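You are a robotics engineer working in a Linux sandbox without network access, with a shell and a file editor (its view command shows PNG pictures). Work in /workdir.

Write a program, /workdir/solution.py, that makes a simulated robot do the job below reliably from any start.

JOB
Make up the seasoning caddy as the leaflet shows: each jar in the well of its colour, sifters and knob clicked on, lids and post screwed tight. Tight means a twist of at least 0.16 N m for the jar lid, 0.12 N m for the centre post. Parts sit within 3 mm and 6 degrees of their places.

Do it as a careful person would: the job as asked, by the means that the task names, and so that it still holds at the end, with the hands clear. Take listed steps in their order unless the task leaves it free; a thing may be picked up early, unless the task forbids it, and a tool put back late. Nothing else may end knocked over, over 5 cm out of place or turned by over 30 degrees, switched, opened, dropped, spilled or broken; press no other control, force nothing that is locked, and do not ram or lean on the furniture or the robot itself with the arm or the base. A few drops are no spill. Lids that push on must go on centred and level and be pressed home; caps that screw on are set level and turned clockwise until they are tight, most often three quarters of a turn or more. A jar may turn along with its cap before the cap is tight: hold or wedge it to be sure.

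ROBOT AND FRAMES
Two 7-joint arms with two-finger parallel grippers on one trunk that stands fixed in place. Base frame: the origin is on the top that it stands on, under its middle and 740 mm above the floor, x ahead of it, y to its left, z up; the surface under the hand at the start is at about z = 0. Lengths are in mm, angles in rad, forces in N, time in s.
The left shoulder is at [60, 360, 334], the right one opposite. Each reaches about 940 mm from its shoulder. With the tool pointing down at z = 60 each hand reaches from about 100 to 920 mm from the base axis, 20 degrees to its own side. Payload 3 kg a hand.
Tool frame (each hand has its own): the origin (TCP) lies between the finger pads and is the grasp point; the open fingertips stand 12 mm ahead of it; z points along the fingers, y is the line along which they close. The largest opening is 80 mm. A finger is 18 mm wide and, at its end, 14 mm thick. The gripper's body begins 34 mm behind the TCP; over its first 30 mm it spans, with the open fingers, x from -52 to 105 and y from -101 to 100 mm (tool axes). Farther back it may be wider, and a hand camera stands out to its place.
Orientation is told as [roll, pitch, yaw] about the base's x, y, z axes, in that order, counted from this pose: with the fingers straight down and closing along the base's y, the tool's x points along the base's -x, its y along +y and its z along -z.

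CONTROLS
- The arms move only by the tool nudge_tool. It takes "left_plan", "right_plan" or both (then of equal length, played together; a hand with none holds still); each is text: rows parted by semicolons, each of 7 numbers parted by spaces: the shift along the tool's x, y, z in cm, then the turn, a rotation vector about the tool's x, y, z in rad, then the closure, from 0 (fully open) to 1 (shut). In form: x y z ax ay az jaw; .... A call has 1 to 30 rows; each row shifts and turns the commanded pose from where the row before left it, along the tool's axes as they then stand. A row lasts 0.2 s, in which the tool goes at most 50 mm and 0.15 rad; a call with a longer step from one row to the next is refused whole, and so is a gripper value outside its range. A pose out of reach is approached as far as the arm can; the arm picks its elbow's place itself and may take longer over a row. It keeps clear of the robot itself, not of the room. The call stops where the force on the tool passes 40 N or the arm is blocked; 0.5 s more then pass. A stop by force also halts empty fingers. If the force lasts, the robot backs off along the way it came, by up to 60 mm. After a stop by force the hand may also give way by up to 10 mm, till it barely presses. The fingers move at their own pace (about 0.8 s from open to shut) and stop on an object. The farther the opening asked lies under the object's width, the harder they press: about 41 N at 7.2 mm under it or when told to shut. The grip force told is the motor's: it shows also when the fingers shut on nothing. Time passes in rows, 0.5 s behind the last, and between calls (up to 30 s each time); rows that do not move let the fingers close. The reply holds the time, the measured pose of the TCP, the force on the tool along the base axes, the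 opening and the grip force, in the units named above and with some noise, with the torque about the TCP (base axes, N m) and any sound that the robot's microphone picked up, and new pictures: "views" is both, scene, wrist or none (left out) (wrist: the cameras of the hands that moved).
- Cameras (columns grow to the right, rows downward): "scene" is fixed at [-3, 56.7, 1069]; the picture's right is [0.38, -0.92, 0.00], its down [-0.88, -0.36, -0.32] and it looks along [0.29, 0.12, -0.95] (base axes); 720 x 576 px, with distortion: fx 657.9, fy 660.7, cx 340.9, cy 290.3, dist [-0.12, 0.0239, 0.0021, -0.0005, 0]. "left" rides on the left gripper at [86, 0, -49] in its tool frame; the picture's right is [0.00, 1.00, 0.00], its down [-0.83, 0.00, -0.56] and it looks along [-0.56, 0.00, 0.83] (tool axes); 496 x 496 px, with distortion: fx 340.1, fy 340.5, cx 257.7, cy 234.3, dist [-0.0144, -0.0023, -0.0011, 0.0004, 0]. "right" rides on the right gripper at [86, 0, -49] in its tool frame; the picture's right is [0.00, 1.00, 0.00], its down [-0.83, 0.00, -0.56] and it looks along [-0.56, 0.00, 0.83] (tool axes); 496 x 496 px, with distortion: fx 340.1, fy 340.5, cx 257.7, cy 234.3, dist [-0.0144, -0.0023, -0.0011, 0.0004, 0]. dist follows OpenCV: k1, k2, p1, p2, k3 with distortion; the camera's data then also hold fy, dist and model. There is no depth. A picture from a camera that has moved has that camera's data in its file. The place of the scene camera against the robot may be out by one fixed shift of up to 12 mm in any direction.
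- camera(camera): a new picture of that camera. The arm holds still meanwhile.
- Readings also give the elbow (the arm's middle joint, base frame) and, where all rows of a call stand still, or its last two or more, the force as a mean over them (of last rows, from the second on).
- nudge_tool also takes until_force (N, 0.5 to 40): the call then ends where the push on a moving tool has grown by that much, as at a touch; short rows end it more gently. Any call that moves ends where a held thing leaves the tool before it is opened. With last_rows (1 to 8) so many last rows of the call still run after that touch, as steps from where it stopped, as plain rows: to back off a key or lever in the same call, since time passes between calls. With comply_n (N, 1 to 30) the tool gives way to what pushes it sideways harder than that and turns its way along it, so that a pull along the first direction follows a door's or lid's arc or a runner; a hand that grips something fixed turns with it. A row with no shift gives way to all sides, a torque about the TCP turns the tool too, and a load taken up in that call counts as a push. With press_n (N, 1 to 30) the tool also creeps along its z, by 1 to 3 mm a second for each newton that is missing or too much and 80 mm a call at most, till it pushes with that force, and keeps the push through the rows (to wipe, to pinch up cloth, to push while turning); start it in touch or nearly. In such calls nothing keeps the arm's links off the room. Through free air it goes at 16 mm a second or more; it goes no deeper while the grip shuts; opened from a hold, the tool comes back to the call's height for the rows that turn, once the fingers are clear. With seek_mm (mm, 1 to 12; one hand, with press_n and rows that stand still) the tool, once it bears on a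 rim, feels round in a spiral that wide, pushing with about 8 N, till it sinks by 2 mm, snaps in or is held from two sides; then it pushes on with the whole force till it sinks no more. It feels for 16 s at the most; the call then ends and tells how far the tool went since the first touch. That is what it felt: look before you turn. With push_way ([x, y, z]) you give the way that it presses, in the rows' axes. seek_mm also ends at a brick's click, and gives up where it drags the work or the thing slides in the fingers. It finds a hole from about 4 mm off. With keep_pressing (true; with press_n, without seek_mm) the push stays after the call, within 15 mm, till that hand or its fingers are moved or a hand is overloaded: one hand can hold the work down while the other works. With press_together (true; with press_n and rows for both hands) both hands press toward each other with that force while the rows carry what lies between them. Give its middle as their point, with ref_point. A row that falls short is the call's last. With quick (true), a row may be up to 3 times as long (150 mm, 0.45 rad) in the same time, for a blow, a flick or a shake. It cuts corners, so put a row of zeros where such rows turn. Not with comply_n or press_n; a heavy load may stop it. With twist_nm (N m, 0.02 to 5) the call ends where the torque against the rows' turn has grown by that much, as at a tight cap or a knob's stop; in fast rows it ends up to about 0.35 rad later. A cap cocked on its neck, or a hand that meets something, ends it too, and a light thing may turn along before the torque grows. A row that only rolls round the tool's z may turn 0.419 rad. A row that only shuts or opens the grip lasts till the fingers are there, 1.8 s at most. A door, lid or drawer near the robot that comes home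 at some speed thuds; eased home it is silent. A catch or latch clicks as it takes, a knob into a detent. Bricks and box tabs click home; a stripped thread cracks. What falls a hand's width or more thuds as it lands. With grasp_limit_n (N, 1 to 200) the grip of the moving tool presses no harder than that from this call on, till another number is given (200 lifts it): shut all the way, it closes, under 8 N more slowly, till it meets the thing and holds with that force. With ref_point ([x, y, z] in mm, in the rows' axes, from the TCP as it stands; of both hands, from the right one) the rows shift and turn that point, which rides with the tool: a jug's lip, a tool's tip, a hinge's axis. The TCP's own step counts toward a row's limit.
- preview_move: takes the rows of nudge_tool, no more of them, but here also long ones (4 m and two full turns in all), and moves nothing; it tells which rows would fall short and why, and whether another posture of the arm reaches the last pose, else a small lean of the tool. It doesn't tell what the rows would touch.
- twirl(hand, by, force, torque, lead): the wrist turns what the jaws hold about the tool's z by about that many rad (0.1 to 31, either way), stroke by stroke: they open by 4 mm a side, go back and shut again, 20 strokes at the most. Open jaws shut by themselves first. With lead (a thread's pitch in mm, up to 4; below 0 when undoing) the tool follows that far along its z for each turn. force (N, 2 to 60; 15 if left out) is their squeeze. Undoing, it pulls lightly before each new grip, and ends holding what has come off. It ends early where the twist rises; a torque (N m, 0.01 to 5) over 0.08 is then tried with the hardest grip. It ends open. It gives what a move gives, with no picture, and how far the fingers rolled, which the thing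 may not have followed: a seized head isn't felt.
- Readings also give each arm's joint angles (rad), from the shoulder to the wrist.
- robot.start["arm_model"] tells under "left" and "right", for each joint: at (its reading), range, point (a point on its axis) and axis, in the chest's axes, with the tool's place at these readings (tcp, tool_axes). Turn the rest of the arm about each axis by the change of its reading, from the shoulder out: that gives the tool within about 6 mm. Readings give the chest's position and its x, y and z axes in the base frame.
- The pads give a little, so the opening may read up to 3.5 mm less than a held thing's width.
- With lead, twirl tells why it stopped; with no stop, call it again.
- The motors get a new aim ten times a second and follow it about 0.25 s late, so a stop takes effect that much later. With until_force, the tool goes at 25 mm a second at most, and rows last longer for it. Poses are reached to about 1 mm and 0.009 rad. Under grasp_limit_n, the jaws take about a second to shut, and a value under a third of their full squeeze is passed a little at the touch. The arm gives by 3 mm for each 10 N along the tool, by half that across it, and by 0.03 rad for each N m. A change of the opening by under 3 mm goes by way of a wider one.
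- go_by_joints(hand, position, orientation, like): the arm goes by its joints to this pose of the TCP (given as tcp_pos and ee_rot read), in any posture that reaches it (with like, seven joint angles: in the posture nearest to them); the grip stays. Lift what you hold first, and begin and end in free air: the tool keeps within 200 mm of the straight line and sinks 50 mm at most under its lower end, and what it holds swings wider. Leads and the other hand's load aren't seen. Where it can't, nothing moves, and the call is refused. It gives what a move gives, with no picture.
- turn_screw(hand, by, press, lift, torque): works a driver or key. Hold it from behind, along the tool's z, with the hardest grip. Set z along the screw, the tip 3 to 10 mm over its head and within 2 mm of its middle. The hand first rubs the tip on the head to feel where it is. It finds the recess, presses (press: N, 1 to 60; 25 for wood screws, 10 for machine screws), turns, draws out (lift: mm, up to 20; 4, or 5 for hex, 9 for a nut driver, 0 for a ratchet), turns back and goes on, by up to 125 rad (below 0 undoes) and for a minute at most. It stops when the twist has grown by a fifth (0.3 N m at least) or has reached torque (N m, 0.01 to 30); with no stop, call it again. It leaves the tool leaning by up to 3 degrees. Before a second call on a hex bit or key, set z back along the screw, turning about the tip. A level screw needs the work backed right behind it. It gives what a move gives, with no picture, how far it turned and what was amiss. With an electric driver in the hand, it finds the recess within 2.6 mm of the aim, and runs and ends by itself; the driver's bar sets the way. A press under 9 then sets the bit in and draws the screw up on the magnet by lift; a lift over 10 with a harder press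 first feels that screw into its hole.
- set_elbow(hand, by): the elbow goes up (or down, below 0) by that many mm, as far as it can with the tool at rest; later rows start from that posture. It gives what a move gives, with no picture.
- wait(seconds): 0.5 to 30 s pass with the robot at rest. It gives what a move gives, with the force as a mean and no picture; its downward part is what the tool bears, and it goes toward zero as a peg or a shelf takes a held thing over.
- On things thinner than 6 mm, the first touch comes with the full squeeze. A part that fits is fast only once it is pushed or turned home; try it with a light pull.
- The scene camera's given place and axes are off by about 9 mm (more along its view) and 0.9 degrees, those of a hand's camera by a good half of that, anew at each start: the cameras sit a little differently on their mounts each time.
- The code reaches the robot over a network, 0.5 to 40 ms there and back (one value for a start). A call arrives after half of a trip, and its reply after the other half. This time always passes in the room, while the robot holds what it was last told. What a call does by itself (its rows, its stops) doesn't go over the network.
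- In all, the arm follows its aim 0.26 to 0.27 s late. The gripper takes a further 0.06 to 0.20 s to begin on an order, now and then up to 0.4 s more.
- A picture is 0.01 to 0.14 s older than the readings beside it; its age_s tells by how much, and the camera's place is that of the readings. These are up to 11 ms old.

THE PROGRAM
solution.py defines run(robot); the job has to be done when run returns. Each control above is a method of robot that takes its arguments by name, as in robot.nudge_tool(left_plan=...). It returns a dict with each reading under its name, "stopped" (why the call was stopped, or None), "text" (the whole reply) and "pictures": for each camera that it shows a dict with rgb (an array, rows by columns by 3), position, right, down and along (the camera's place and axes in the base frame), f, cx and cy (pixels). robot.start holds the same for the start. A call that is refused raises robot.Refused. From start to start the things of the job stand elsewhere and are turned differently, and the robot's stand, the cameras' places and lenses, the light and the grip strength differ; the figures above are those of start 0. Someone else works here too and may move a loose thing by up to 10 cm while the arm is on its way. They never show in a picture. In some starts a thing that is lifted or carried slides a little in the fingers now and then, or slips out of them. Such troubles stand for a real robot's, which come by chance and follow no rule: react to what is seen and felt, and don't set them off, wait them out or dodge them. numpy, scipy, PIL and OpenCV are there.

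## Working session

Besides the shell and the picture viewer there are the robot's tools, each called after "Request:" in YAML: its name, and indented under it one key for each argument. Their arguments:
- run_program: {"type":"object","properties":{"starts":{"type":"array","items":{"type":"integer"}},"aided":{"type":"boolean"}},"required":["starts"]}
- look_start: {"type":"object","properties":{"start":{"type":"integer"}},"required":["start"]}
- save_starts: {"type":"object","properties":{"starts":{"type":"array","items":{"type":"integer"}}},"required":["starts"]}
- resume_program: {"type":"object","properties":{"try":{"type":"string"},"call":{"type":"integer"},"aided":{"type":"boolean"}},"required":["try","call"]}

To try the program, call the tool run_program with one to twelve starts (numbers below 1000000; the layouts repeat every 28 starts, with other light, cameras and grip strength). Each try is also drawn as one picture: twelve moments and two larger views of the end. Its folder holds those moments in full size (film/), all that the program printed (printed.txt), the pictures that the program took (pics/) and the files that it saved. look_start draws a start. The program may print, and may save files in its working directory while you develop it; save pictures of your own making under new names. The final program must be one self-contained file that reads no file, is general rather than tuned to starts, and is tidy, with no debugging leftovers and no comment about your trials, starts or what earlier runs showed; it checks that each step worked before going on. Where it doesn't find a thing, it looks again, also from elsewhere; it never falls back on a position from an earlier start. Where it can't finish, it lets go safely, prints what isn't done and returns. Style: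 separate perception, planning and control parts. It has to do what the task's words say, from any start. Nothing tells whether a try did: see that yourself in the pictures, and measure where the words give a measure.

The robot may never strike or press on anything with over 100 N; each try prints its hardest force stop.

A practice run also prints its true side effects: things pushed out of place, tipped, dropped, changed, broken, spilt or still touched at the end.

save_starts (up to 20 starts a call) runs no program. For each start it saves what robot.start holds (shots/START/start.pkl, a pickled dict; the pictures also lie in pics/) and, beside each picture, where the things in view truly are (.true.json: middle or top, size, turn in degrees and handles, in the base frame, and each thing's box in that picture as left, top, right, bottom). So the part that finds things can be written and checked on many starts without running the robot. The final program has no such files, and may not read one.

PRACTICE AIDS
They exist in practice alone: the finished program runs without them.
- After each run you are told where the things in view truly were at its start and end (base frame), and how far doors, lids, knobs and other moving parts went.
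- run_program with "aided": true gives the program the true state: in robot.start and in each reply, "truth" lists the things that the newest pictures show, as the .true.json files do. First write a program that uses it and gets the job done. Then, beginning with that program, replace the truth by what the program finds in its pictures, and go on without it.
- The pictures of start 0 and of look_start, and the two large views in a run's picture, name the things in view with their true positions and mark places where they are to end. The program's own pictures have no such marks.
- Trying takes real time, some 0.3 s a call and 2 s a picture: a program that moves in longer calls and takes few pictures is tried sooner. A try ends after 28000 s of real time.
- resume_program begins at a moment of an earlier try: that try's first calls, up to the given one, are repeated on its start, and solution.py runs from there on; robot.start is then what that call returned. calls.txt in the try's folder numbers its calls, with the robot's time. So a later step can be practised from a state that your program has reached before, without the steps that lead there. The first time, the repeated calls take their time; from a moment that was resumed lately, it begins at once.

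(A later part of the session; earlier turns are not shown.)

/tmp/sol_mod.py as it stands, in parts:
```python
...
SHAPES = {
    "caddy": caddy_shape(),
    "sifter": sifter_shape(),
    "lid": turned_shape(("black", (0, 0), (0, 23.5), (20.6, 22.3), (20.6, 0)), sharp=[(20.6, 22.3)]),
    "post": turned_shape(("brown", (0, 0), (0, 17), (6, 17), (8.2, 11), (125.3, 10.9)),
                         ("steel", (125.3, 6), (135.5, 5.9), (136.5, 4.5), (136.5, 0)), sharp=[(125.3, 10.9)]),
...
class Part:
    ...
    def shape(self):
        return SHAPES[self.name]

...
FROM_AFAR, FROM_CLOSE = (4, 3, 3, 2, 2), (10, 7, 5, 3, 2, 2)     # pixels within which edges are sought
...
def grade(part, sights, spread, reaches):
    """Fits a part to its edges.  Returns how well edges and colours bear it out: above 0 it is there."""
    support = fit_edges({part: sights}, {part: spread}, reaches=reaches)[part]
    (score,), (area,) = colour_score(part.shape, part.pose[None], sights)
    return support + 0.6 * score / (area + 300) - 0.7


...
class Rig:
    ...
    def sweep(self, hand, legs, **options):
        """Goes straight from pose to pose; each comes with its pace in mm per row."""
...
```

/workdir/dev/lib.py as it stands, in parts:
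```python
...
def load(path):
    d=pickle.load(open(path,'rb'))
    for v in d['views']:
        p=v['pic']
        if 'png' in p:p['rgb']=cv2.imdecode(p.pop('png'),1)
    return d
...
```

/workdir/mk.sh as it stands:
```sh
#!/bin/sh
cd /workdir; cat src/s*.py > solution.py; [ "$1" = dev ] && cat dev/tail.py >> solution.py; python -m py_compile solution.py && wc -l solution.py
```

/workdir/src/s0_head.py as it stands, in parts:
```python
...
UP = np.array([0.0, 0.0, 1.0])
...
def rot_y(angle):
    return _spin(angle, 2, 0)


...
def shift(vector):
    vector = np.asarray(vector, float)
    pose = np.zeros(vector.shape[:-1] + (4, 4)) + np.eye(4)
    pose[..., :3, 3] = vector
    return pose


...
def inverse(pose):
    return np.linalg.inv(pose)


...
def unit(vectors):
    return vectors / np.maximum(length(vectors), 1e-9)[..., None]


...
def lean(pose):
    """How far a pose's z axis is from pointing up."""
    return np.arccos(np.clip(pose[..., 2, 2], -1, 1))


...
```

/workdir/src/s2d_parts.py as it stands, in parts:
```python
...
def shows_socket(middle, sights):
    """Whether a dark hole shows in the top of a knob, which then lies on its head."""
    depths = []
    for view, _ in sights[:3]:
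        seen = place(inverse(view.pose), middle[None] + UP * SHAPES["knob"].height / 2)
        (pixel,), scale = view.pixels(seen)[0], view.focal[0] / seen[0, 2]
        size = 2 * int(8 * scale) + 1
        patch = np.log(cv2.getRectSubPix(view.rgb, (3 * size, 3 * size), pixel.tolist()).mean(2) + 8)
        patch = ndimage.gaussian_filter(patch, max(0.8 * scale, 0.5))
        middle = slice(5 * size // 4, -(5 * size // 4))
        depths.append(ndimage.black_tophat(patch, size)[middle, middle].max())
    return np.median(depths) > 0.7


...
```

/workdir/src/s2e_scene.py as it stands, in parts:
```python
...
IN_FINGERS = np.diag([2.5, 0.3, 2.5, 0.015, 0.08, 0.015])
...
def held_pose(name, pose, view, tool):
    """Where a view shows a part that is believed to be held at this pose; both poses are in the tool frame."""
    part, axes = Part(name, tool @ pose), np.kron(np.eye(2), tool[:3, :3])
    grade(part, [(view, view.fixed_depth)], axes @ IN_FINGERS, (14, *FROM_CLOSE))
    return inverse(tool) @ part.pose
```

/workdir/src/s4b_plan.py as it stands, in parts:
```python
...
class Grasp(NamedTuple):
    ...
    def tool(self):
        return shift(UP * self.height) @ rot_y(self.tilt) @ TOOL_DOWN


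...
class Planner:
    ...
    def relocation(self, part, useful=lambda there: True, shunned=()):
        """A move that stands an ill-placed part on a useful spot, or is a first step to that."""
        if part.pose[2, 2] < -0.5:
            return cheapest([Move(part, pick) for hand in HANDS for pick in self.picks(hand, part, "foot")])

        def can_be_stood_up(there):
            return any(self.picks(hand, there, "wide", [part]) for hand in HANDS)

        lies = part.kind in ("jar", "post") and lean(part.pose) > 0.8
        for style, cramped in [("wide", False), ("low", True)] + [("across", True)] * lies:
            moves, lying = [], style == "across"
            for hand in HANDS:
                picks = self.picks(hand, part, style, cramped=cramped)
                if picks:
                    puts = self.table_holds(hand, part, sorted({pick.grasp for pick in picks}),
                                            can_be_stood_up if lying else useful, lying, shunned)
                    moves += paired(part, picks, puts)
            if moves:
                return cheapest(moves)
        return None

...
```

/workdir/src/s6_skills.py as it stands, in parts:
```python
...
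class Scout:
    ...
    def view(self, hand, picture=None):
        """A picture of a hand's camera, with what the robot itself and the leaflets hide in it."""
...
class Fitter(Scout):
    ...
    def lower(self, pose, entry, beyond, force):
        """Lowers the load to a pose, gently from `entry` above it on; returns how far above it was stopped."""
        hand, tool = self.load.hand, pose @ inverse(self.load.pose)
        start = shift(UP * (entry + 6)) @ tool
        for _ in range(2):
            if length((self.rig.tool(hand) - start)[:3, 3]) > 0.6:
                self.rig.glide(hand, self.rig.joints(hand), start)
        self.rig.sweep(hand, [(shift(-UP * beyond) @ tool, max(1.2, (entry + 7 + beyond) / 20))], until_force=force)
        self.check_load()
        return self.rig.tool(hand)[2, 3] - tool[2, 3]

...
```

```bash
cd /workdir; cat dev/tail.py dev/hooks.py dev/cfg.py dev/dry.py dev/rec.py dev/lib.py dev/why.py dev/scenes.py
```

```text
# ---------------------------------------------------------------- development only
import pickle, time, traceback, os, sys
np.set_printoptions(precision=1, suppress=True, linewidth=200)
CFG = {}
exec(open('/workdir/dev/cfg.py').read(), CFG)
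_LOG, _REC, _CHECK, _TRUTH, _N = open('log.txt', 'w'), [], [], {}, [0]
_NAME = {'paprika jar': 'red jar', 'turmeric jar': 'yellow jar', 'oregano jar': 'green jar', 'garlic jar': 'purple jar',
         'pepper jar': 'blue jar', 'sifter': 'sifter', 'jar lid': 'lid', 'centre post': 'post', 'carrying knob': 'knob',
         'caddy base': 'caddy'}
_LAST = {'truth': [], 'job': None, 'time': 0}
def log(*a):
    print(*a, file=_LOG, flush=True)
def vs_truth(name, pose):
    mid = place(pose, UP[None] * SHAPES[name].height / 2)[0]
    c = [t for t in _LAST['truth'] if _NAME.get(t['name']) == name]
    if not c:
        return ''
    t = min(c, key=lambda t: length(mid - t['centre']))
    return f"err {mid - t['centre']} tilt {np.degrees(lean(pose)):.0f}:{t['tilt']}"
_call0 = Rig._call
def _call(self, control, **k):
    t = time.process_time() - _LAST.get('cpu', 0)
    try:
        r = _call0(self, control, **k)
    except Trouble as e:
        _N[0] += 1
        log(f'  #{_N[0]} {control} {e}'[:300], np.round(k.get('like', 0), 2).tolist())
        _REC.append((control, k, None))
        raise
    _N[0] += 1
    _LAST['cpu'] = time.process_time()
    if 'truth' in r:
        _LAST['truth'] = r['truth']
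    _REC.append((control, k, {**r, 'pictures': {h: {a: b for a, b in p.items() if a != 'rgb'} for h, p in (r.get('pictures') or {}).items()}}))
    h = k.get('hand') or k.get('camera') or ('left' if 'left_plan' in k else 'right')
    if control == 'camera':
        log(f'  #{_N[0]} camera {h} cpu {t:.1f}')
    else:
        s = self.state
        opt = {a: b for a, b in k.items() if a not in ('left_plan', 'right_plan', 'hand', 'position', 'orientation', 'like')}
        rows = k.get(h + '_plan', '').count(';') + 1 if control == 'nudge_tool' else ''
        extra = [l for l in r['text'].split('\n') if not l.startswith(('time', 'left_', 'right_', 'chest', 'pictures', 'truth')) and 'joints allow' not in l and l.strip()]
        log(f"  #{_N[0]} {s['time']} {control[:5]}{rows} {h[0]} {opt or ''} p={s[h + '_tcp_pos']} e={np.round(s[h + '_ee_rot'], 2).tolist()} F={s[h + '_contact_force']} T={s[h + '_torque']} op={s[h + '_opening']} cpu {t:.1f}", *extra)
    return r
Rig._call = _call
def _wrap(cls, name, before=None, after=None):
    f = getattr(cls, name) if cls else globals()[name]
    def g(*a, **k):
        if before:
            m = before(*a, **k)
            if m: log(m)
        r = f(*a, **k)
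        if after:
            m = after(r, *a, **k)
            if m: log(m)
        return r
    setattr(cls, name, g) if cls else globals().__setitem__(name, g)
_grades = []
_wrap(None, 'grade', after=lambda r, *a, **k: _grades.append(round(float(r), 2)))
def _state(job):
    s = job.scene
    return dict(call=_N[0], parts=[(p.name, p.pose, s.parts.index(p.base) if p.base else None) for p in s.parts], leaflets=np.float32(s.leaflets),
                clutter=np.float32(s.clutter), walls=s.walls, near_walls=s.near_walls, cams={h: (c.mount, c.error, c.cast) for h, c in job.cameras.items()},
                parked=set(job.parked), rest=dict(job.planner.rest), jaw=dict(job.rig.jaw), joints={h: job.rig.joints(h) for h in HANDS})
def restore(job, st, sums):
    s = job.scene
    s.parts = [Part(n, p) for n, p, _ in st['parts']]
    for p, (_, _, b) in zip(s.parts, st['parts']):
        p.base = None if b is None else s.parts[b]
    s.leaflets, s.clutter, s.walls, s.near_walls = st['leaflets'], st['clutter'], st['walls'], st['near_walls']
    s.table.sums = sums
    s.floor = s.table.heights()
    for h, c in job.cameras.items():
        c.mount, c.error, c.cast = st['cams'][h]
    job.parked, job.planner.rest, job.cruise = set(st['parked']), dict(st['rest']), CRUISE
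def _check(job, kind):
    _CHECK.append(_state(job))
    return f'ADVANCE {kind} at call {_N[0]}'
_wrap(Job, 'advance', before=_check)
exec(open('/workdir/dev/hooks.py').read())
_run0 = run
_init0 = Job.__init__
def _init(self, robot):
    _LAST['job'] = self
    _init0(self, robot)
Job.__init__ = _init
def run(robot):
    _LAST['truth'] = robot.start.get('truth', [])
    start0 = robot.start
    if CFG.get('resume'):
        folder, call = CFG['resume']
        old = pickle.load(open(f'/workdir/runs/{folder}/rec.pkl', 'rb'))
        st = [c for c in old['check'] if c['call'] == call][-1]
        _N[0] = call
        robot.start = {**robot.start, 'pictures': pickle.load(open('/workdir/shots/0/start.pkl', 'rb'))['pictures']}
        def survey(job):
            restore(job, st, old['sums'])
            job.survey_views = []
        Job.survey = survey
    try:
        CFG['main'](globals(), robot) if CFG.get('main') else _run0(robot)
    except Exception:
        traceback.print_exc(limit=-4, file=sys.stdout)
        traceback.print_exc(file=_LOG)
    finally:
        job = _LAST['job']
        _CHECK.append(_state(job))
        pickle.dump(dict(rec=_REC, check=_CHECK, sums=np.float32(job.scene.table.sums),
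                         start={**start0, 'pictures': {h: {a: b for a, b in p.items() if a != 'rgb'} for h, p in (start0.get('pictures') or {}).items()}}), open('rec.pkl', 'wb'))
        _LOG.close()
        print('t', job.rig.state['time'], 'calls', _N[0], 'cpu', round(time.process_time()))
_wrap(Scene, 'confirm', before=lambda s, p, v: _grades.clear() or _LAST.__setitem__('before', p.middle),
      after=lambda r, s, p, v: f"CONFIRM {p.name} {r} grades {_grades} moved {p.middle - _LAST['before']} at {p.middle} {vs_truth(p.name, p.pose)}")
_wrap(None, 'held_pose', after=lambda r, name, pose, view, tool: f"HELD {name} grade {_grades[-1]} change {untwist(r @ inverse(pose)) * [1, 1, 1, 57, 57, 57]} given {vs_truth(name, tool @ pose)} seen {vs_truth(name, tool @ r)}")
_wrap(Scene, 'find', after=lambda r, s, name, *a: f"FIND {name} {[p.middle.round().tolist() for p in r]}")
_wrap(Job, 'carry_out', before=lambda j, m: f"MOVE {m.part.name} {m.pick.hand} from {m.part.middle} to {'seat' if m.seat else 'table' if m.put else 'hand'} {m.put and m.put.pose[:3, 3]} cost {m.cost:.1f}")
_wrap(Job, 'recover', before=lambda j, t: f"RECOVER {t}")
_wrap(Fitter, 'lower', after=lambda r, *a: f"LOWERED to {r:.1f}")
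_wrap(Scout, 'survey', after=lambda r, j: print('lacking', {n: j.scene.lacking(n) for n in NEEDED if j.scene.lacking(n)}))

# offline dry run of planner + job on dataset scenes, with an ideal fake robot
import dev.lib as L
from dev.rec import *
SC=pickle.load(open('/workdir/dev/scenes.pkl','rb'))
import traceback
class Fake:
    class Refused(Exception):pass
    def __init__(s,start):
        s.q={h:np.array(start[h+'_joint angles']) for h in HANDS};s.op={h:80. for h in HANDS};s.t=0;s.turned=0;s.calls=0;s.job=None
        s.start={**start,**s.reply()}
    def reply(s,**k):
        r={'stopped':None,'time':s.t}
        for h in HANDS:
            T=ARMS[h].tool(s.q[h]);r[h+'_tcp_pos']=T[:3,3];r[h+'_ee_rot']=angles_of(T);r[h+'_joint angles']=s.q[h];r[h+'_opening']=s.op[h]
        s.calls+=1
        return {**r,**k}
    def go_by_joints(s,hand,position,orientation,like):
        p=ARMS[hand].follow(np.array(like),[pose_from_reading(position,orientation)]*2)
        if len(p)<2:raise s.Refused('ik')
        s.t+=1+abs(p[-1]-s.q[hand]).max()*1.5;s.q[hand]=p[-1];return s.reply()
    def wait(s,seconds):return s.reply()
    def nudge_tool(s,left_plan=None,right_plan=None,**k):
        h='left' if left_plan else 'right';rows=np.array([r.split() for r in (left_plan or right_plan).split(';')],float)
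        assert len(rows)<=30
        for r in rows:
            assert length(r[:3])<=5 and length(r[3:6])<=(0.419 if length(r[3:5])<1e-3 and length(r[:3])<1e-2 else 0.15),r
            T=ARMS[h].tool(s.q[h])@twist(r[:6]*[10,10,10,1,1,1]);p=ARMS[h].follow(s.q[h],[T]*2)
            if len(p)<2:print('   !! nudge out of reach',h,T[:3,3]);return s.reply()
            s.q[h]=p[-1];s.t+=.2
            s.op[h]=80*(1-r[6]) if r[6]<1 else WIDTH[s.kind]
            if 'twist_nm' in k:
                s.turned+=length(r[3:6])
                if s.turned>(8 if s.kind=='lid' else 19):s.turned=0;return s.reply(stopped='twist')
        s.t+=.5
        return s.reply(heard='snap' if 'until_force' in k else None)
class Dummy:
    fixed_depth=None
    def __init__(s,T):s.pose=T
    def depth_with(s,b):return None
def dry(n,verbose=True,edit=None):
    start=pickle.load(open(f'/workdir/shots/{n}/start.pkl','rb'));R=Fake(start)
    Scout.view=lambda s,hand,picture=None:Dummy(s.rig.tool(hand)@s.cameras[hand].mount)
    Scene.confirm=lambda s,p,v:True
    Scene.refind_caddy=lambda s,v,r:True
    L.held_pose=lambda name,pose,view,tool:pose
    def nosearch(s,name,around):raise RuntimeError('search '+name)
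    Scout.search=nosearch
    job=Job(R);restore(job,*SC[n]);job.cruise=CRUISE
    for p in job.scene.parts:p.sights=[]
    if edit:edit(job)
    job.park('left');job.park('right');out=[]
    co,mc=job.carry_out,job.move_caddy
    def carry(m):
        R.kind=m.part.kind;t=time.process_time()
        tl=lambda h:'' if not h else f"{np.degrees(np.arccos(min(1,-h.tool[2,2]))):.0f}"
        (out.append if verbose or m.cost>9 or not m.seat else len)(f"{m.part.name.replace(' jar','')}{'*'*(len(m.pick.exit)-1)}:{m.pick.hand[0]}{tl(m.pick)}>{tl(m.put)}{'' if m.seat else '(table)' if m.put else '(hand)'}[{m.cost:.0f}]")
        co(m)
    def caddy(j,h,mo):
        R.kind='jar';e=untwist(inverse(job.scene.caddy.pose)@mo[-1]@job.scene.caddy.pose);out.append(f"CADDY {h.hand[0]} {length(e[:3]):.0f}mm {np.degrees(e[5]):.0f}deg");mc(j,h,mo)
    job.carry_out,job.move_caddy=carry,caddy
    t=time.process_time()
    try:
        for kind in STEPS:job.fit_all(kind)
    except Exception as e:
        traceback.print_exc(limit=-3) if not isinstance(e,Trouble) else print(e)
    job.withdraw();print('==',n,' '.join(out),f'| sim {R.t:.0f} calls {R.calls} cpu {time.process_time()-t:.0f}');job.report()
    return job
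if __name__=='__main__':
    L.PATIENCE=2
    for n in map(int,sys.argv[1:]):dry(n,False)
from dev.p0 import *
def rec(folder):return pickle.load(open(f'/workdir/runs/{folder}/rec.pkl','rb'))
def truth0(r):
    T=[]
    for rep in [r['start']]+[x[2] for x in r['rec'] if x[2]]:
        for t in rep.get('truth',[]):
            if t['name'] in NAME and not any(u['name']==t['name'] and length(np.array(u['centre'])-t['centre'])<5 for u in T):T.append(t)
    return T
def restore(job,st,sums):
    s=job.scene
    s.parts=[Part(n,p) for n,p,_ in st['parts']]
    for p,(_,_,b) in zip(s.parts,st['parts']):p.base=None if b is None else s.parts[b]
    s.leaflets,s.clutter,s.walls,s.near_walls=st['leaflets'],st['clutter'],st['walls'],st['near_walls']
    s.table.sums=sums;s.floor=s.table.heights()
    for h,c in job.cameras.items():c.mount,c.error,c.cast=st['cams'][h]
if __name__=='__main__':
  for f in sys.argv[1:]:
    r=rec(f.split('/')[-1]);T=truth0(r);out=[]
    for n,pose,_ in r['check'][0]['parts']:
        p=Part(n,pose);c=[t for t in T if NAME[t['name']]==n]
        if not c:out.append(n+' untold');continue
        t=min(c,key=lambda t:length(p.middle-t['centre']));e=p.middle-t['centre']
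        if length(e)>2.5 or abs(np.degrees(lean(pose))-t['tilt'])>3:out.append(f"{n} {e.round(0)} {np.degrees(lean(pose)):.0f}:{t['tilt']}")
    print(f,' | '.join(out))
import sys,glob,pickle,os,time,json
_src=''.join(open(f).read() for f in sorted(glob.glob('/workdir/src/s*.py')))
open('/tmp/sol_mod.py','w').write(_src)
exec(compile(_src,'/tmp/sol_mod.py','exec'))
np.set_printoptions(precision=2,suppress=True,linewidth=170)
def load(path):
    d=pickle.load(open(path,'rb'))
    for v in d['views']:
        p=v['pic']
        if 'png' in p:p['rgb']=cv2.imdecode(p.pop('png'),1)
    return d
def sheet(ims,out,cols=4,sc=1.0,labels=None):
    ims=[cv2.resize(np.ascontiguousarray(i[...,::-1]),None,fx=sc,fy=sc,interpolation=cv2.INTER_AREA if sc<1 else cv2.INTER_CUBIC) for i in ims]
    H=max(i.shape[0] for i in ims);W=max(i.shape[1] for i in ims);rows=(len(ims)+cols-1)//cols
    M=np.zeros((rows*H,cols*W,3),np.uint8)
    for k,i in enumerate(ims):
        if labels:cv2.putText(i,str(labels[k]),(4,14),0,0.45,(0,255,255),1)
        M[k//cols*H:k//cols*H+i.shape[0],k%cols*W:k%cols*W+i.shape[1]]=i
    cv2.imwrite(out,M,[1,90])
from dev.dry import *
def top(scene,out=None,sc=0.55):
    im=np.full((int(950*sc),int(1900*sc),3),255,np.uint8);y0=scene.caddy.pose[1,3]
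    def px(p):return np.int32(np.c_[(y0+750-p[:,1])*sc,(800-p[:,0])*sc])
    def dots(P,c,r=1):
        for u in px(P):cv2.circle(im,tuple(map(int,u)),r,c,-1)
    dots(scene.table.cells[scene.floor.ravel()>0],(230,230,200),3);dots(scene.leaflets,(170,170,170));dots(scene.clutter,(0,140,255),2);dots(STAND[STAND[:,2]<141],(90,90,90))
    C=dict(red=(0,0,255),yellow=(0,200,220),green=(0,160,0),purple=(200,0,160),blue=(255,60,0),lid=(0,0,0),sifter=(200,150,150),post=(30,60,120),knob=(30,60,120),caddy=(120,170,220))
    for p in scene.parts:dots(p.cloud(),C[p.name.split()[0]])
    for h in HANDS:
        for r in UPRIGHT_REACH:cv2.circle(im,tuple(map(int,px(SHOULDER[h][None])[0])),int(r*sc),(200,220,200))
    b,l,r=scene.walls;cv2.polylines(im,[px(np.array([[b,-1200],[b,l],[-100,l]]))],False,(0,0,0))
    if out:cv2.imwrite(out,im)
    return im
def why(job,part,tilts=WIDE_TILTS,by_foot=False):
    pl=job.planner;print(part.name,part.middle.round(),'lean',np.degrees(lean(part.pose)).round(),'axis',part.pose[:3,2],'radii',[round(length(part.middle[:2]-SHOULDER[h][:2])) for h in HANDS])
    grasps=grasps_of(part.name,tilts,by_foot)
    for hand in HANDS:
        room,opening,count=pl.room(hand,[part]),OPENING[part.kind],4 if part.shape.square else 24
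        level_y=0 if part.shape.square else np.arctan2(part.pose[2,1],part.pose[2,0])
        poses=np.repeat(part.pose@rot_z(level_y+np.arange(count)*TURN/count),len(grasps),0);indices=np.tile(np.arange(len(grasps)),count)
        tools=clear_of_floor(poses@grasps[indices],part);lift=tools[:,2,3]-(poses@grasps[indices])[:,2,3]
        gaps=room.hand_gap(tools[:,None]@shift(-UP*np.linspace(0,APPROACH,4)[:,None]),opening).min(1)
        a=(lift<(4.5 if part.kind=='sifter' else 8))&(tools[:,2,2]<-.4);b=a&(gaps>1.5)
        ik=np.zeros(len(tools),bool);ik[room.arm.postures(tools)[0]]=True
        c,_=room.best_postures(tools)
        hs=pl.picks(hand,part,grasps)
        print('  ',hand,'n',len(tools),'down',a.sum(),'gap',b.sum(),'maxgap',gaps[a].max().round(1) if a.any() else None,'ik',(a&ik).sum(),(b&ik).sum(),'free',(a&np.isfinite(c)).sum(),(b&np.isfinite(c)).sum(),'holds',[round(tilts[h.grasp_index],1) for h in hs])
if __name__=='__main__':
    L.PATIENCE=1
    for n in map(int,sys.argv[1:]):
        job=dry(n);top(job.scene,f'/tmp/top{n}.png')
        kind=next((k for k in STEPS if job.scene.open_seats(k)),None)
        for p in job.scene.parts:
            if p.kind==kind and not p.base:
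                why(job,p)
                if not p.stands and kind in('jar','post'):why(job,p,ACROSS_TILTS)
        for s in job.scene.open_seats(kind) if kind else[]:print('  seat',s.name,[len(job.planner.seat_holds(h,s)) for h in HANDS])
# planner test scenes for all 28 layouts: estimated maps, parts snapped flat where the truth says so
from dev.rec import *
class J:pass
out={}
for n in range(28):
    f=[x for x in glob.glob(f'/workdir/runs/01[34]_start{n}/rec.pkl')]
    if f:
        r=rec(f[0].split('/')[-2]);st=r['check'][0];sums=r['sums'];T=truth0(r) if '013' in f[0] else r['start']['truth']+[t for x in r['rec'][:55] if x[2] for t in x[2].get('truth',[])]
    else:
        S,cams,A,T=pickle.load(open(f'/tmp/scene{n}.pkl','rb'));sums=S.table.sums
        st=dict(parts=[(p.name,p.pose,None) for p in S.parts],leaflets=S.leaflets,clutter=S.clutter,walls=S.walls,near_walls=S.near_walls,cams={h:(c.mount,c.error,c.cast) for h,c in cams.items()})
    P=[]
    for name,pose,_ in st['parts']:
        p=Part(name,pose);c=[t for t in T if NAME.get(t['name'])==name and length(p.middle-t['centre'])<12]
        if c and c[0]['tilt'] in(0,90,180) and name!='caddy' and not(name=='post' and c[0]['tilt']):
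            pose=levelled(p,8. if c[0]['foot_top_z'][0]>4 else 0.,-UP)
        P.append((name,pose,None))
    st['parts']=P;out[n]=(st,np.float32(sums))
pickle.dump(out,open('/workdir/dev/scenes.pkl','wb'))
```

```bash
cd /workdir; python - <<'E'
import re
def sub(f,a,b):
    s=open(f).read(); assert s.count(a)==1,(f,a,s.count(a)); open(f,'w').write(s.replace(a,b))
sub('src/s4b_plan.py','lies = part.kind in ("jar", "post") and lean(part.pose) > 0.8','lies = part.kind in ("jar", "post") and bool(lean(part.pose) > 0.8)')
sub('src/s2e_scene.py','''    """Where a view shows a part that is believed to be held at this pose; both poses are in the tool frame."""
    part, axes = Part(name, tool @ pose), np.kron(np.eye(2), tool[:3, :3])
    grade(part, [(view, view.fixed_depth)], axes @ IN_FINGERS, (14, *FROM_CLOSE))
    return inverse(tool) @ part.pose''','''    """Where a view shows a part that was last held at this pose; both poses are in the tool frame.

    If it isn't clearly there, it may have slid down between the pads or swung round them.
    """
    axes, fits = np.kron(np.eye(2), tool[:3, :3]), []
    down = unit(-tool[2, :3] * [1, 0, 1])
    for slide, swing in product(np.arange(0, SHAPES[name].height / 3 + 4, 5), (0, 0.25, -0.25)):
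        part = Part(name, tool @ rot_y(swing) @ shift(slide * down) @ pose)
        value = grade(part, [(view, view.fixed_depth)], axes @ IN_FINGERS, FROM_CLOSE)
        fits.append((value - 0.08 * bool(fits), inverse(tool) @ part.pose))
        if fits[0][0] > 0.45:
            break
    return max(fits, key=lambda fit: fit[0])[1]''')
sub('src/s6_skills.py','''        start = shift(UP * (entry + 6)) @ tool
''','''        start = shift(UP * (entry + (22 if self.load.part.shape.height > 50 else 8))) @ tool
''')
sub('src/s6_skills.py','''        self.rig.sweep(hand, [(shift(-UP * beyond) @ tool, max(1.2, (entry + 7 + beyond) / 20))], until_force=force)''','''        near = shift(UP * (entry + 3)) @ tool
        self.rig.sweep(hand, [(near, 4), (shift(-UP * beyond) @ tool, max(1.2, (entry + 4 + beyond) / 16))], until_force=force)''')
E
./mk.sh dev
```

```text
2434 solution.py
```

Request:
run_program:
  starts: [9,12]
  aided: true

```text
start 9: the program ran to its end; ended at 53 s after 35 calls; force stops 0; side effects: none; picture: runs/015_start9/film.png
truly, at the start (base frame, mm): caddy base middle [310.0, 210.0, 20.0], turned -90.0 degrees; paprika jar middle [401.0, 469.0, 56.0], turned 71.0 degrees; turmeric jar middle [318.0, 614.0, 56.0], turned 123.0 degrees; oregano jar middle [106.0, 121.0, 48.0], turned -100.0 degrees; garlic jar middle [266.0, 712.0, 48.0], turned -43.0 degrees; pepper jar middle [326.0, 514.0, 56.0], turned -179.0 degrees; sifter middle [286.0, -289.0, 5.0], turned -112.0 degrees; jar lid middle [568.0, -52.0, 11.0], turned -50.0 degrees; sifter middle [325.0, -20.0, 13.0], turned 136.0 degrees; jar lid middle [265.0, -193.0, 19.0], turned 174.0 degrees; sifter middle [416.0, 27.0, 13.0], turned -91.0 degrees; jar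 lid middle [300.0, -113.0, 19.0], turned -71.0 degrees; sifter middle [67.0, -121.0, 5.0], turned -74.0 degrees; jar lid middle [218.0, 7.0, 19.0], turned -115.0 degrees; sifter middle [68.0, -187.0, 5.0], turned 74.0 degrees; jar lid middle [362.0, -234.0, 19.0], turned -14.0 degrees
truly, at the end (base frame, mm): caddy base middle [310.0, 210.0, 20.0], turned -90.0 degrees; paprika jar middle [401.0, 469.0, 56.0], turned 71.0 degrees; turmeric jar middle [318.0, 614.0, 56.0], turned 123.0 degrees; oregano jar middle [106.0, 121.0, 48.0], turned -100.0 degrees; garlic jar middle [266.0, 712.0, 48.0], turned -43.0 degrees; pepper jar middle [326.0, 514.0, 56.0], turned -179.0 degrees; sifter middle [286.0, -289.0, 5.0], turned -112.0 degrees; jar lid middle [568.0, -52.0, 11.0], turned -50.0 degrees; sifter middle [325.0, -20.0, 13.0], turned 136.0 degrees; jar lid middle [265.0, -193.0, 19.0], turned 174.0 degrees; sifter middle [416.0, 27.0, 13.0], turned -91.0 degrees; jar lid middle [300.0, -113.0, 19.0], turned -71.0 degrees; sifter middle [67.0, -121.0, 5.0], turned -74.0 degrees; jar lid middle [218.0, 7.0, 19.0], turned -115.0 degrees; sifter middle [68.0, -187.0, 5.0], turned 74.0 degrees; jar lid middle [362.0, -234.0, 19.0], turned -14.0 degrees
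Traceback (most recent call last):
  File "solution.py", line 1035, in find
    value, part = identify(name, spot, sights, self.floors_near(spot), self.rng)
                  ~~~~~~~~^^^^^^^^^^^^^^^^^^^^^^^^^^^^^^^^^^^^^^^^^^^^^^^^^^^^^^
  File "solution.py", line 889, in identify
    fits.append((settle(part, floors, FROM_CLOSE if near else FROM_AFAR), part))
                 ~~~~~~^^^^^^^^^^^^^^^^^^^^^^^^^^^^^^^^^^^^^^^^^^^^^^^^^
  File "solution.py", line 865, in settle
    if part.kind == "knob" and shows_socket(free.middle, part.sights) != (free.pose[2, 2] < 0):
                               ~~~~~~~~~~~~^^^^^^^^^^^^^^^^^^^^^^^^^^
  File "solution.py", line 848, in shows_socket
    seen = place(inverse(view.pose), middle[None] + UP * SHAPES["knob"].height / 2)
                                     ~~~~~~^^^^^^
TypeError: 'slice' object is not subscriptable
t 52.6 calls 35 cpu 60

start 12: the program ran to its end; ended at 54 s after 38 calls; force stops 0; side effects: none; picture: runs/015_start12/film.png
truly, at the start (base frame, mm): caddy base middle [329.0, 228.0, 20.0], turned -93.0 degrees; paprika jar middle [410.0, 643.0, 56.0], turned 91.0 degrees; turmeric jar middle [71.0, 489.0, 48.0], turned 3.0 degrees; garlic jar middle [398.0, 472.0, 56.0], turned 68.0 degrees; pepper jar middle [257.0, 410.0, 56.0], turned -179.0 degrees; sifter middle [368.0, 20.0, 13.0], turned 155.0 degrees; jar lid middle [136.0, 71.0, 11.0], turned 126.0 degrees; sifter middle [344.0, -65.0, 13.0], turned -55.0 degrees; jar lid middle [224.0, -74.0, 19.0], turned -91.0 degrees; sifter middle [486.0, -52.0, 5.0], turned 50.0 degrees; jar lid middle [416.0, -290.0, 11.0], turned -171.0 degrees; jar lid middle [141.0, -79.0, 11.0], turned 103.0 degrees; jar lid middle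 [60.0, -152.0, 11.0], turned 164.0 degrees; centre post middle [391.0, 551.0, 77.0], turned 153.0 degrees; carrying knob middle [214.0, 671.0, 23.0], turned -169.0 degrees; beige cutting board middle [312.0, 520.0, 4.0], turned -91.0 degrees
truly, at the end (base frame, mm): caddy base middle [329.0, 228.0, 20.0], turned -93.0 degrees; paprika jar middle [410.0, 643.0, 56.0], turned 91.0 degrees; turmeric jar middle [71.0, 489.0, 48.0], turned 3.0 degrees; oregano jar middle [163.0, 429.0, 48.0], turned 47.0 degrees; garlic jar middle [398.0, 472.0, 56.0], turned 68.0 degrees; pepper jar middle [257.0, 410.0, 56.0], turned -179.0 degrees; sifter middle [368.0, 20.0, 13.0], turned 155.0 degrees; jar lid middle [136.0, 71.0, 11.0], turned 126.0 degrees; sifter middle [344.0, -65.0, 13.0], turned -55.0 degrees; jar lid middle [224.0, -74.0, 19.0], turned -91.0 degrees; jar lid middle [416.0, -290.0, 11.0], turned -171.0 degrees; jar lid middle [141.0, -79.0, 11.0], turned 103.0 degrees; jar lid middle [60.0, -152.0, 11.0], turned 164.0 degrees; centre post middle [391.0, 551.0, 77.0], turned 153.0 degrees; carrying knob middle [214.0, 671.0, 23.0], turned -169.0 degrees; pusher middle [355.0, -750.0, 40.0], turned -96.0 degrees
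Traceback (most recent call last):
  File "solution.py", line 1035, in find
    value, part = identify(name, spot, sights, self.floors_near(spot), self.rng)
                  ~~~~~~~~^^^^^^^^^^^^^^^^^^^^^^^^^^^^^^^^^^^^^^^^^^^^^^^^^^^^^^
  File "solution.py", line 889, in identify
    fits.append((settle(part, floors, FROM_CLOSE if near else FROM_AFAR), part))
                 ~~~~~~^^^^^^^^^^^^^^^^^^^^^^^^^^^^^^^^^^^^^^^^^^^^^^^^^
  File "solution.py", line 865, in settle
    if part.kind == "knob" and shows_socket(free.middle, part.sights) != (free.pose[2, 2] < 0):
                               ~~~~~~~~~~~~^^^^^^^^^^^^^^^^^^^^^^^^^^
  File "solution.py", line 848, in shows_socket
    seen = place(inverse(view.pose), middle[None] + UP * SHAPES["knob"].height / 2)
                                     ~~~~~~^^^^^^
TypeError: 'slice' object is not subscriptable
t 54.3 calls 38 cpu 67
```

```bash
cd /workdir; python - <<'E'
def sub(f,a,b):
    s=open(f).read(); assert s.count(a)==1,(f,a,s.count(a)); open(f,'w').write(s.replace(a,b))
sub('src/s2d_parts.py','''        middle = slice(5 * size // 4, -(5 * size // 4))
        depths.append(ndimage.black_tophat(patch, size)[middle, middle].max())''','''        inner = slice(5 * size // 4, -(5 * size // 4))
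        depths.append(ndimage.black_tophat(patch, size)[inner, inner].max())''')
E
cat > dev/ed.py <<'E'
def sub(f,a,b,n=1):
    f='/workdir/'+(f if '/' in f else 'src/'+f)
    s=open(f).read(); assert s.count(a)==n,(f,a,s.count(a)); open(f,'w').write(s.replace(a,b))
E
ls runs/014_start23 runs/014_start23/pics | head -30; cat dev/p9.py; cat dev/p0.py; ./mk.sh dev
```

```text
runs/014_start23:
calls.txt
film
film.png
log.txt
pics
printed.txt
rec.pkl
solution.py

runs/014_start23/pics:
000_left.json
000_left.png
000_right.json
000_right.png
000_scene.json
000_scene.png
005_right.json
005_right.png
010_left.json
010_left.png
012_left.json
012_left.png
014_left.json
014_left.png
017_left.json
017_left.png
019_left.json
019_left.png
022_left.json
from dev.p0 import *
def mask(v):
    col=np.concatenate([grid([60],[y],np.arange(140,380,30),[64]) for y in(360,-360)])
    v.fixed_depth=v.depth_with(np.r_[balls_at(STAND[::3],10),col])
def build(s):
    d,cams,A=setup(s)
    for v in A:mask(v)
    V=[v for v in A if v.tag in('start','side','survey')]
    S=Scene(np.array([[550.,500,300,50]]),np.random.default_rng(0));t=time.time()
    align_cameras(V,list(cams.values()));S.map_table(V);S.map_leaflets(V);t1=time.time()
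    S.find_caddy(V)
    for n in ['purple jar','red jar','yellow jar','green jar','blue jar','post','knob','lid','sifter']:S.find(n,V)
    t2=time.time();S.map_clutter(V);t3=time.time()
    for v in A:
        if v not in V:v.fixed_depth=v.depth_with(balls_at(S.leaflets,8))
    S.calibrate([v for v in A if v in V or v.tag=='caddy'],cams.values())
    print('==',s,'t',[round(x) for x in(t1-t,t2-t1,t3-t2,time.time()-t3)],'lacking',{n:S.lacking(n) for n in NEEDED if S.lacking(n)},'clutter',len(S.clutter))
    return d,cams,A,S
def match(p,TP):
    m=sorted(TP,key=lambda q:length(np.array(q.t['centre'][:2])-p.middle[:2]))[0];return m,p.middle-m.t['centre']
if __name__=='__main__':
  for s in map(int,sys.argv[1:]):
    d,cams,A,S=build(s);TP=truth_parts(d);out=[]
    pickle.dump((S,cams,A,d['truth']),open(f'/tmp/scene{s}.pkl','wb'))
    for p in S.parts:
        m,e=match(p,TP)
        if m.name!=p.name or length(e)>3 or abs(np.degrees(lean(p.pose))-m.t['tilt'])>3:out.append(f"{p.name}{'' if m.name==p.name else '?'+m.name} {e.round(0)} {np.degrees(lean(p.pose)):.0f}:{m.t['tilt']}")
    print('  ',' | '.join(out))
from dev.lib import *
NAME={'paprika jar':'red jar','turmeric jar':'yellow jar','oregano jar':'green jar','garlic jar':'purple jar','pepper jar':'blue jar','sifter':'sifter','jar lid':'lid','centre post':'post','carrying knob':'knob','caddy base':'caddy'}
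FILES={int(f.split('start')[1].split('/')[0]):f for f in glob.glob('/workdir/runs/01[12]_*/data.pkl')}
def setup(s):
    d=load(FILES[s]);cams={};V=[]
    for v in d['views']:
        h=v['hand']
        if h not in cams:cams[h]=Camera(inverse(v['tool'])@given_pose(v['pic']))
        w=View(v['pic'],cams[h]);w.tag=v['tag'];w.hand=h;w.tool=v['tool']
        w.fixed_depth=w.depth_with(carry_balls(v['tool'],hand_balls(80)[len(HAND_BALLS):]+[0,0,0,2]))
        V.append(w)
    return d,cams,V
def truth_parts(d):
    P=[]
    for t in d['truth']:
        if t['name'] not in NAME:continue
        n=NAME[t['name']]
        if n not in('sifter','lid') and any(p.name==n for p in P):continue
        if sum(p.name==n for p in P)>=5:continue
        H=40 if n=='caddy' else SHAPES[n].height
        p=Part(n,shift(np.array(t['centre'])-[0,0,H/2])@rot_z(np.radians(t['yaw']-(90 if n=='caddy' else 0))));p.t=t;P.append(p)
    return P
def draw(view,parts,sc=1,crop=None,dots=True):
    im=cv2.resize(np.uint8(255*(view.rgb/255)**0.7),None,fx=sc,fy=sc,interpolation=cv2.INTER_CUBIC)
    for p in parts:
        a,b=visible_edges(p.shape,p.pose,view,view.fixed_depth)
        for u in view.pixels((a+b)/2)[0]:cv2.circle(im,tuple(np.round(((u+.5)*sc-.5)*8).astype(int)),8 if sc>2 else 4,(0,255,255),-1,cv2.LINE_AA,3)
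    if crop:
        c=(view.pixels(place(inverse(view.pose),parts[0].middle[None]))[0][0]*sc).astype(int);im=np.pad(im,((crop,crop),(crop,crop),(0,0)))[c[1]:c[1]+2*crop,c[0]:c[0]+2*crop]
    return im
FLAT=np.diag([3,3,.3,0,0,.1]);FREE=np.diag([5,5,5,.2,.2,.2])
def near(p,V,far=330):
    return [v for v in V if v.tag not in('start',) and length(v.pose[:3,3]-p.middle)<far and v.shows(place(inverse(v.pose),p.middle[None]),v.fixed_depth)[1][0]]
def calibrated(s):
    d,cams,V=setup(s);align_cameras([v for v in V if v.tag in('start','side','survey')],list(cams.values()))
    P=truth_parts(d);use=[p for p in P if not p.t['tilt'] and p.kind in('caddy','sifter','lid')]
    e0=[c.error.copy() for c in cams.values()]
    sup=fit_edges({p:[(v,v.fixed_depth) for v in near(p,V,600)] for p in use},{p:FLAT for p in use},cams.values(),(5,4,3,2,2,2))
    return d,cams,V,P,sup,e0
if __name__=='__main__':
  for s in(0,8,22):
    t=time.time();d,cams,V,P,sup,e0=calibrated(s)
    for c,e in zip(cams.values(),e0):print(e*[1,1,1,500,500,500],c.error*[1,1,1,500,500,500])
    for p in sup:print(p.name,p.middle-p.t['centre'],round(sup[p],2),end='; ')
    print(time.time()-t)
2434 solution.py
```

Request:
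run_program:
  starts: [9,12]
  aided: true

```text
start 9: the program ran to its end; ended at 1008 s after 521 calls; force stops 1, the hardest at 40 N; side effects: caddy post is still touched; picture: runs/016_start9/film.png
truly, at the start (base frame, mm): caddy base middle [310.0, 210.0, 20.0], turned -90.0 degrees; paprika jar middle [401.0, 469.0, 56.0], turned 71.0 degrees; turmeric jar middle [318.0, 614.0, 56.0], turned 123.0 degrees; oregano jar middle [106.0, 121.0, 48.0], turned -100.0 degrees; garlic jar middle [266.0, 712.0, 48.0], turned -43.0 degrees; pepper jar middle [326.0, 514.0, 56.0], turned -179.0 degrees; sifter middle [286.0, -289.0, 5.0], turned -112.0 degrees; jar lid middle [568.0, -52.0, 11.0], turned -50.0 degrees; sifter middle [325.0, -20.0, 13.0], turned 136.0 degrees; jar lid middle [265.0, -193.0, 19.0], turned 174.0 degrees; sifter middle [416.0, 27.0, 13.0], turned -91.0 degrees; jar lid middle [300.0, -113.0, 19.0], turned -71.0 degrees; sifter middle [67.0, -121.0, 5.0], turned -74.0 degrees; jar lid middle [218.0, 7.0, 19.0], turned -115.0 degrees; sifter middle [68.0, -187.0, 5.0], turned 74.0 degrees; jar lid middle [362.0, -234.0, 19.0], turned -14.0 degrees
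truly, at the end (base frame, mm): caddy base middle [119.0, 687.0, 347.0], turned 149.0 degrees; paprika jar middle [156.0, 751.0, 381.0], turned -120.0 degrees; turmeric jar middle [71.0, 743.0, 382.0], turned 130.0 degrees; oregano jar middle [53.0, 661.0, 387.0], turned 113.0 degrees; garlic jar middle [126.0, 617.0, 390.0], turned 7.0 degrees; pepper jar middle [189.0, 673.0, 386.0], turned -10.0 degrees; jar lid middle [72.0, 746.0, 424.0], turned 177.0 degrees; jar lid middle [189.0, 676.0, 428.0], turned -142.0 degrees; jar lid middle [53.0, 664.0, 434.0], turned 45.0 degrees; jar lid middle [156.0, 754.0, 424.0], turned 112.0 degrees; jar lid middle [126.0, 620.0, 433.0], turned -163.0 degrees; centre post middle [119.0, 691.0, 426.0], turned -163.0 degrees; carrying knob middle [425.0, 545.0, 15.0], turned 170.0 degrees
lacking {}
Setback: the sifter is not where it was
Setback: go_by_joints was refused: it found no way there; nothing moved
Setback: go_by_joints was refused: it found no way there; nothing moved
Setback: go_by_joints was refused: it found no way there; nothing moved
Setback: the hand has no room to turn the post
Setback: something lies where the post was to be put down
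Setback: the left arm did not arrive: None
Setback: the left arm did not arrive: None
Setback: the left arm did not arrive: None
Setback: the left arm did not arrive: None
Setback: the left arm did not arrive: None
Setback: the left arm did not arrive: None
Setback: the left arm did not arrive: None
Setback: the left arm did not arrive: None
Setback: the left arm did not arrive: None
Setback: the left arm did not arrive: None
Setback: the left arm did not arrive: None
Stopped: the post step was given up
While withdrawing: the left arm did not arrive: None
Not fitted: 1 x post, 1 x knob
t 1008.2 calls 521 cpu 190

start 12: the program ran to its end; ended at 1251 s after 617 calls; force stops 0; side effects: caddy post is still touched; caddy jar0 does not stay where it was left; caddy sifter3 does not stay where it was left; caddy lid2 does not stay where it was left; picture: runs/016_start12/film.png
truly, at the start (base frame, mm): caddy base middle [329.0, 228.0, 20.0], turned -93.0 degrees; paprika jar middle [410.0, 643.0, 56.0], turned 91.0 degrees; turmeric jar middle [71.0, 489.0, 48.0], turned 3.0 degrees; garlic jar middle [398.0, 472.0, 56.0], turned 68.0 degrees; pepper jar middle [257.0, 410.0, 56.0], turned -179.0 degrees; sifter middle [368.0, 20.0, 13.0], turned 155.0 degrees; jar lid middle [136.0, 71.0, 11.0], turned 126.0 degrees; sifter middle [344.0, -65.0, 13.0], turned -55.0 degrees; jar lid middle [224.0, -74.0, 19.0], turned -91.0 degrees; sifter middle [486.0, -52.0, 5.0], turned 50.0 degrees; jar lid middle [416.0, -290.0, 11.0], turned -171.0 degrees; jar lid middle [141.0, -79.0, 11.0], turned 103.0 degrees; jar lid middle [60.0, -152.0, 11.0], turned 164.0 degrees; centre post middle [391.0, 551.0, 77.0], turned 153.0 degrees; carrying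 knob middle [214.0, 671.0, 23.0], turned -169.0 degrees; beige cutting board middle [312.0, 520.0, 4.0], turned -91.0 degrees
truly, at the end (base frame, mm): caddy base middle [126.0, 711.0, 351.0], turned -175.0 degrees; paprika jar middle [116.0, 776.0, 397.0], turned -84.0 degrees; turmeric jar middle [53.0, 721.0, 386.0], turned 78.0 degrees; oregano jar middle [87.0, 645.0, 378.0], turned 59.0 degrees; garlic jar middle [171.0, 652.0, 383.0], turned 41.0 degrees; pepper jar middle [190.0, 733.0, 395.0], turned -157.0 degrees; jar lid middle [52.0, 715.0, 428.0], turned -146.0 degrees; jar lid middle [85.0, 639.0, 419.0], turned 117.0 degrees; jar lid middle [114.0, 770.0, 441.0], turned -110.0 degrees; jar lid middle [169.0, 646.0, 425.0], turned 9.0 degrees; jar lid middle [187.0, 727.0, 437.0], turned -119.0 degrees; centre post middle [122.0, 700.0, 428.0], turned -76.0 degrees; carrying knob middle [206.0, 665.0, 23.0], turned -168.0 degrees
lacking {}
Setback: there is no way for the left arm
Setback: the yellow jar lies otherwise than it seemed from afar
Setback: the sifter is not where it was
Setback: the sifter is not where it was
Setback: the sifter is not where it was
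Setback: the hand has no room to turn the post
Setback: something lies where the post was to be put down
Setback: the left arm did not arrive: None
Setback: the left arm did not arrive: None
Setback: the left arm did not arrive: None
Setback: the left arm did not arrive: None
Setback: the left arm did not arrive: None
Setback: the left arm did not arrive: None
Setback: the left arm did not arrive: None
Setback: the left arm did not arrive: None
Setback: the left arm did not arrive: None
Setback: the left arm did not arrive: None
Setback: the left arm did not arrive: None
Stopped: the post step was given up
While withdrawing: the left arm did not arrive: None
Not fitted: 1 x post, 1 x knob
t 1251.0 calls 617 cpu 264
```

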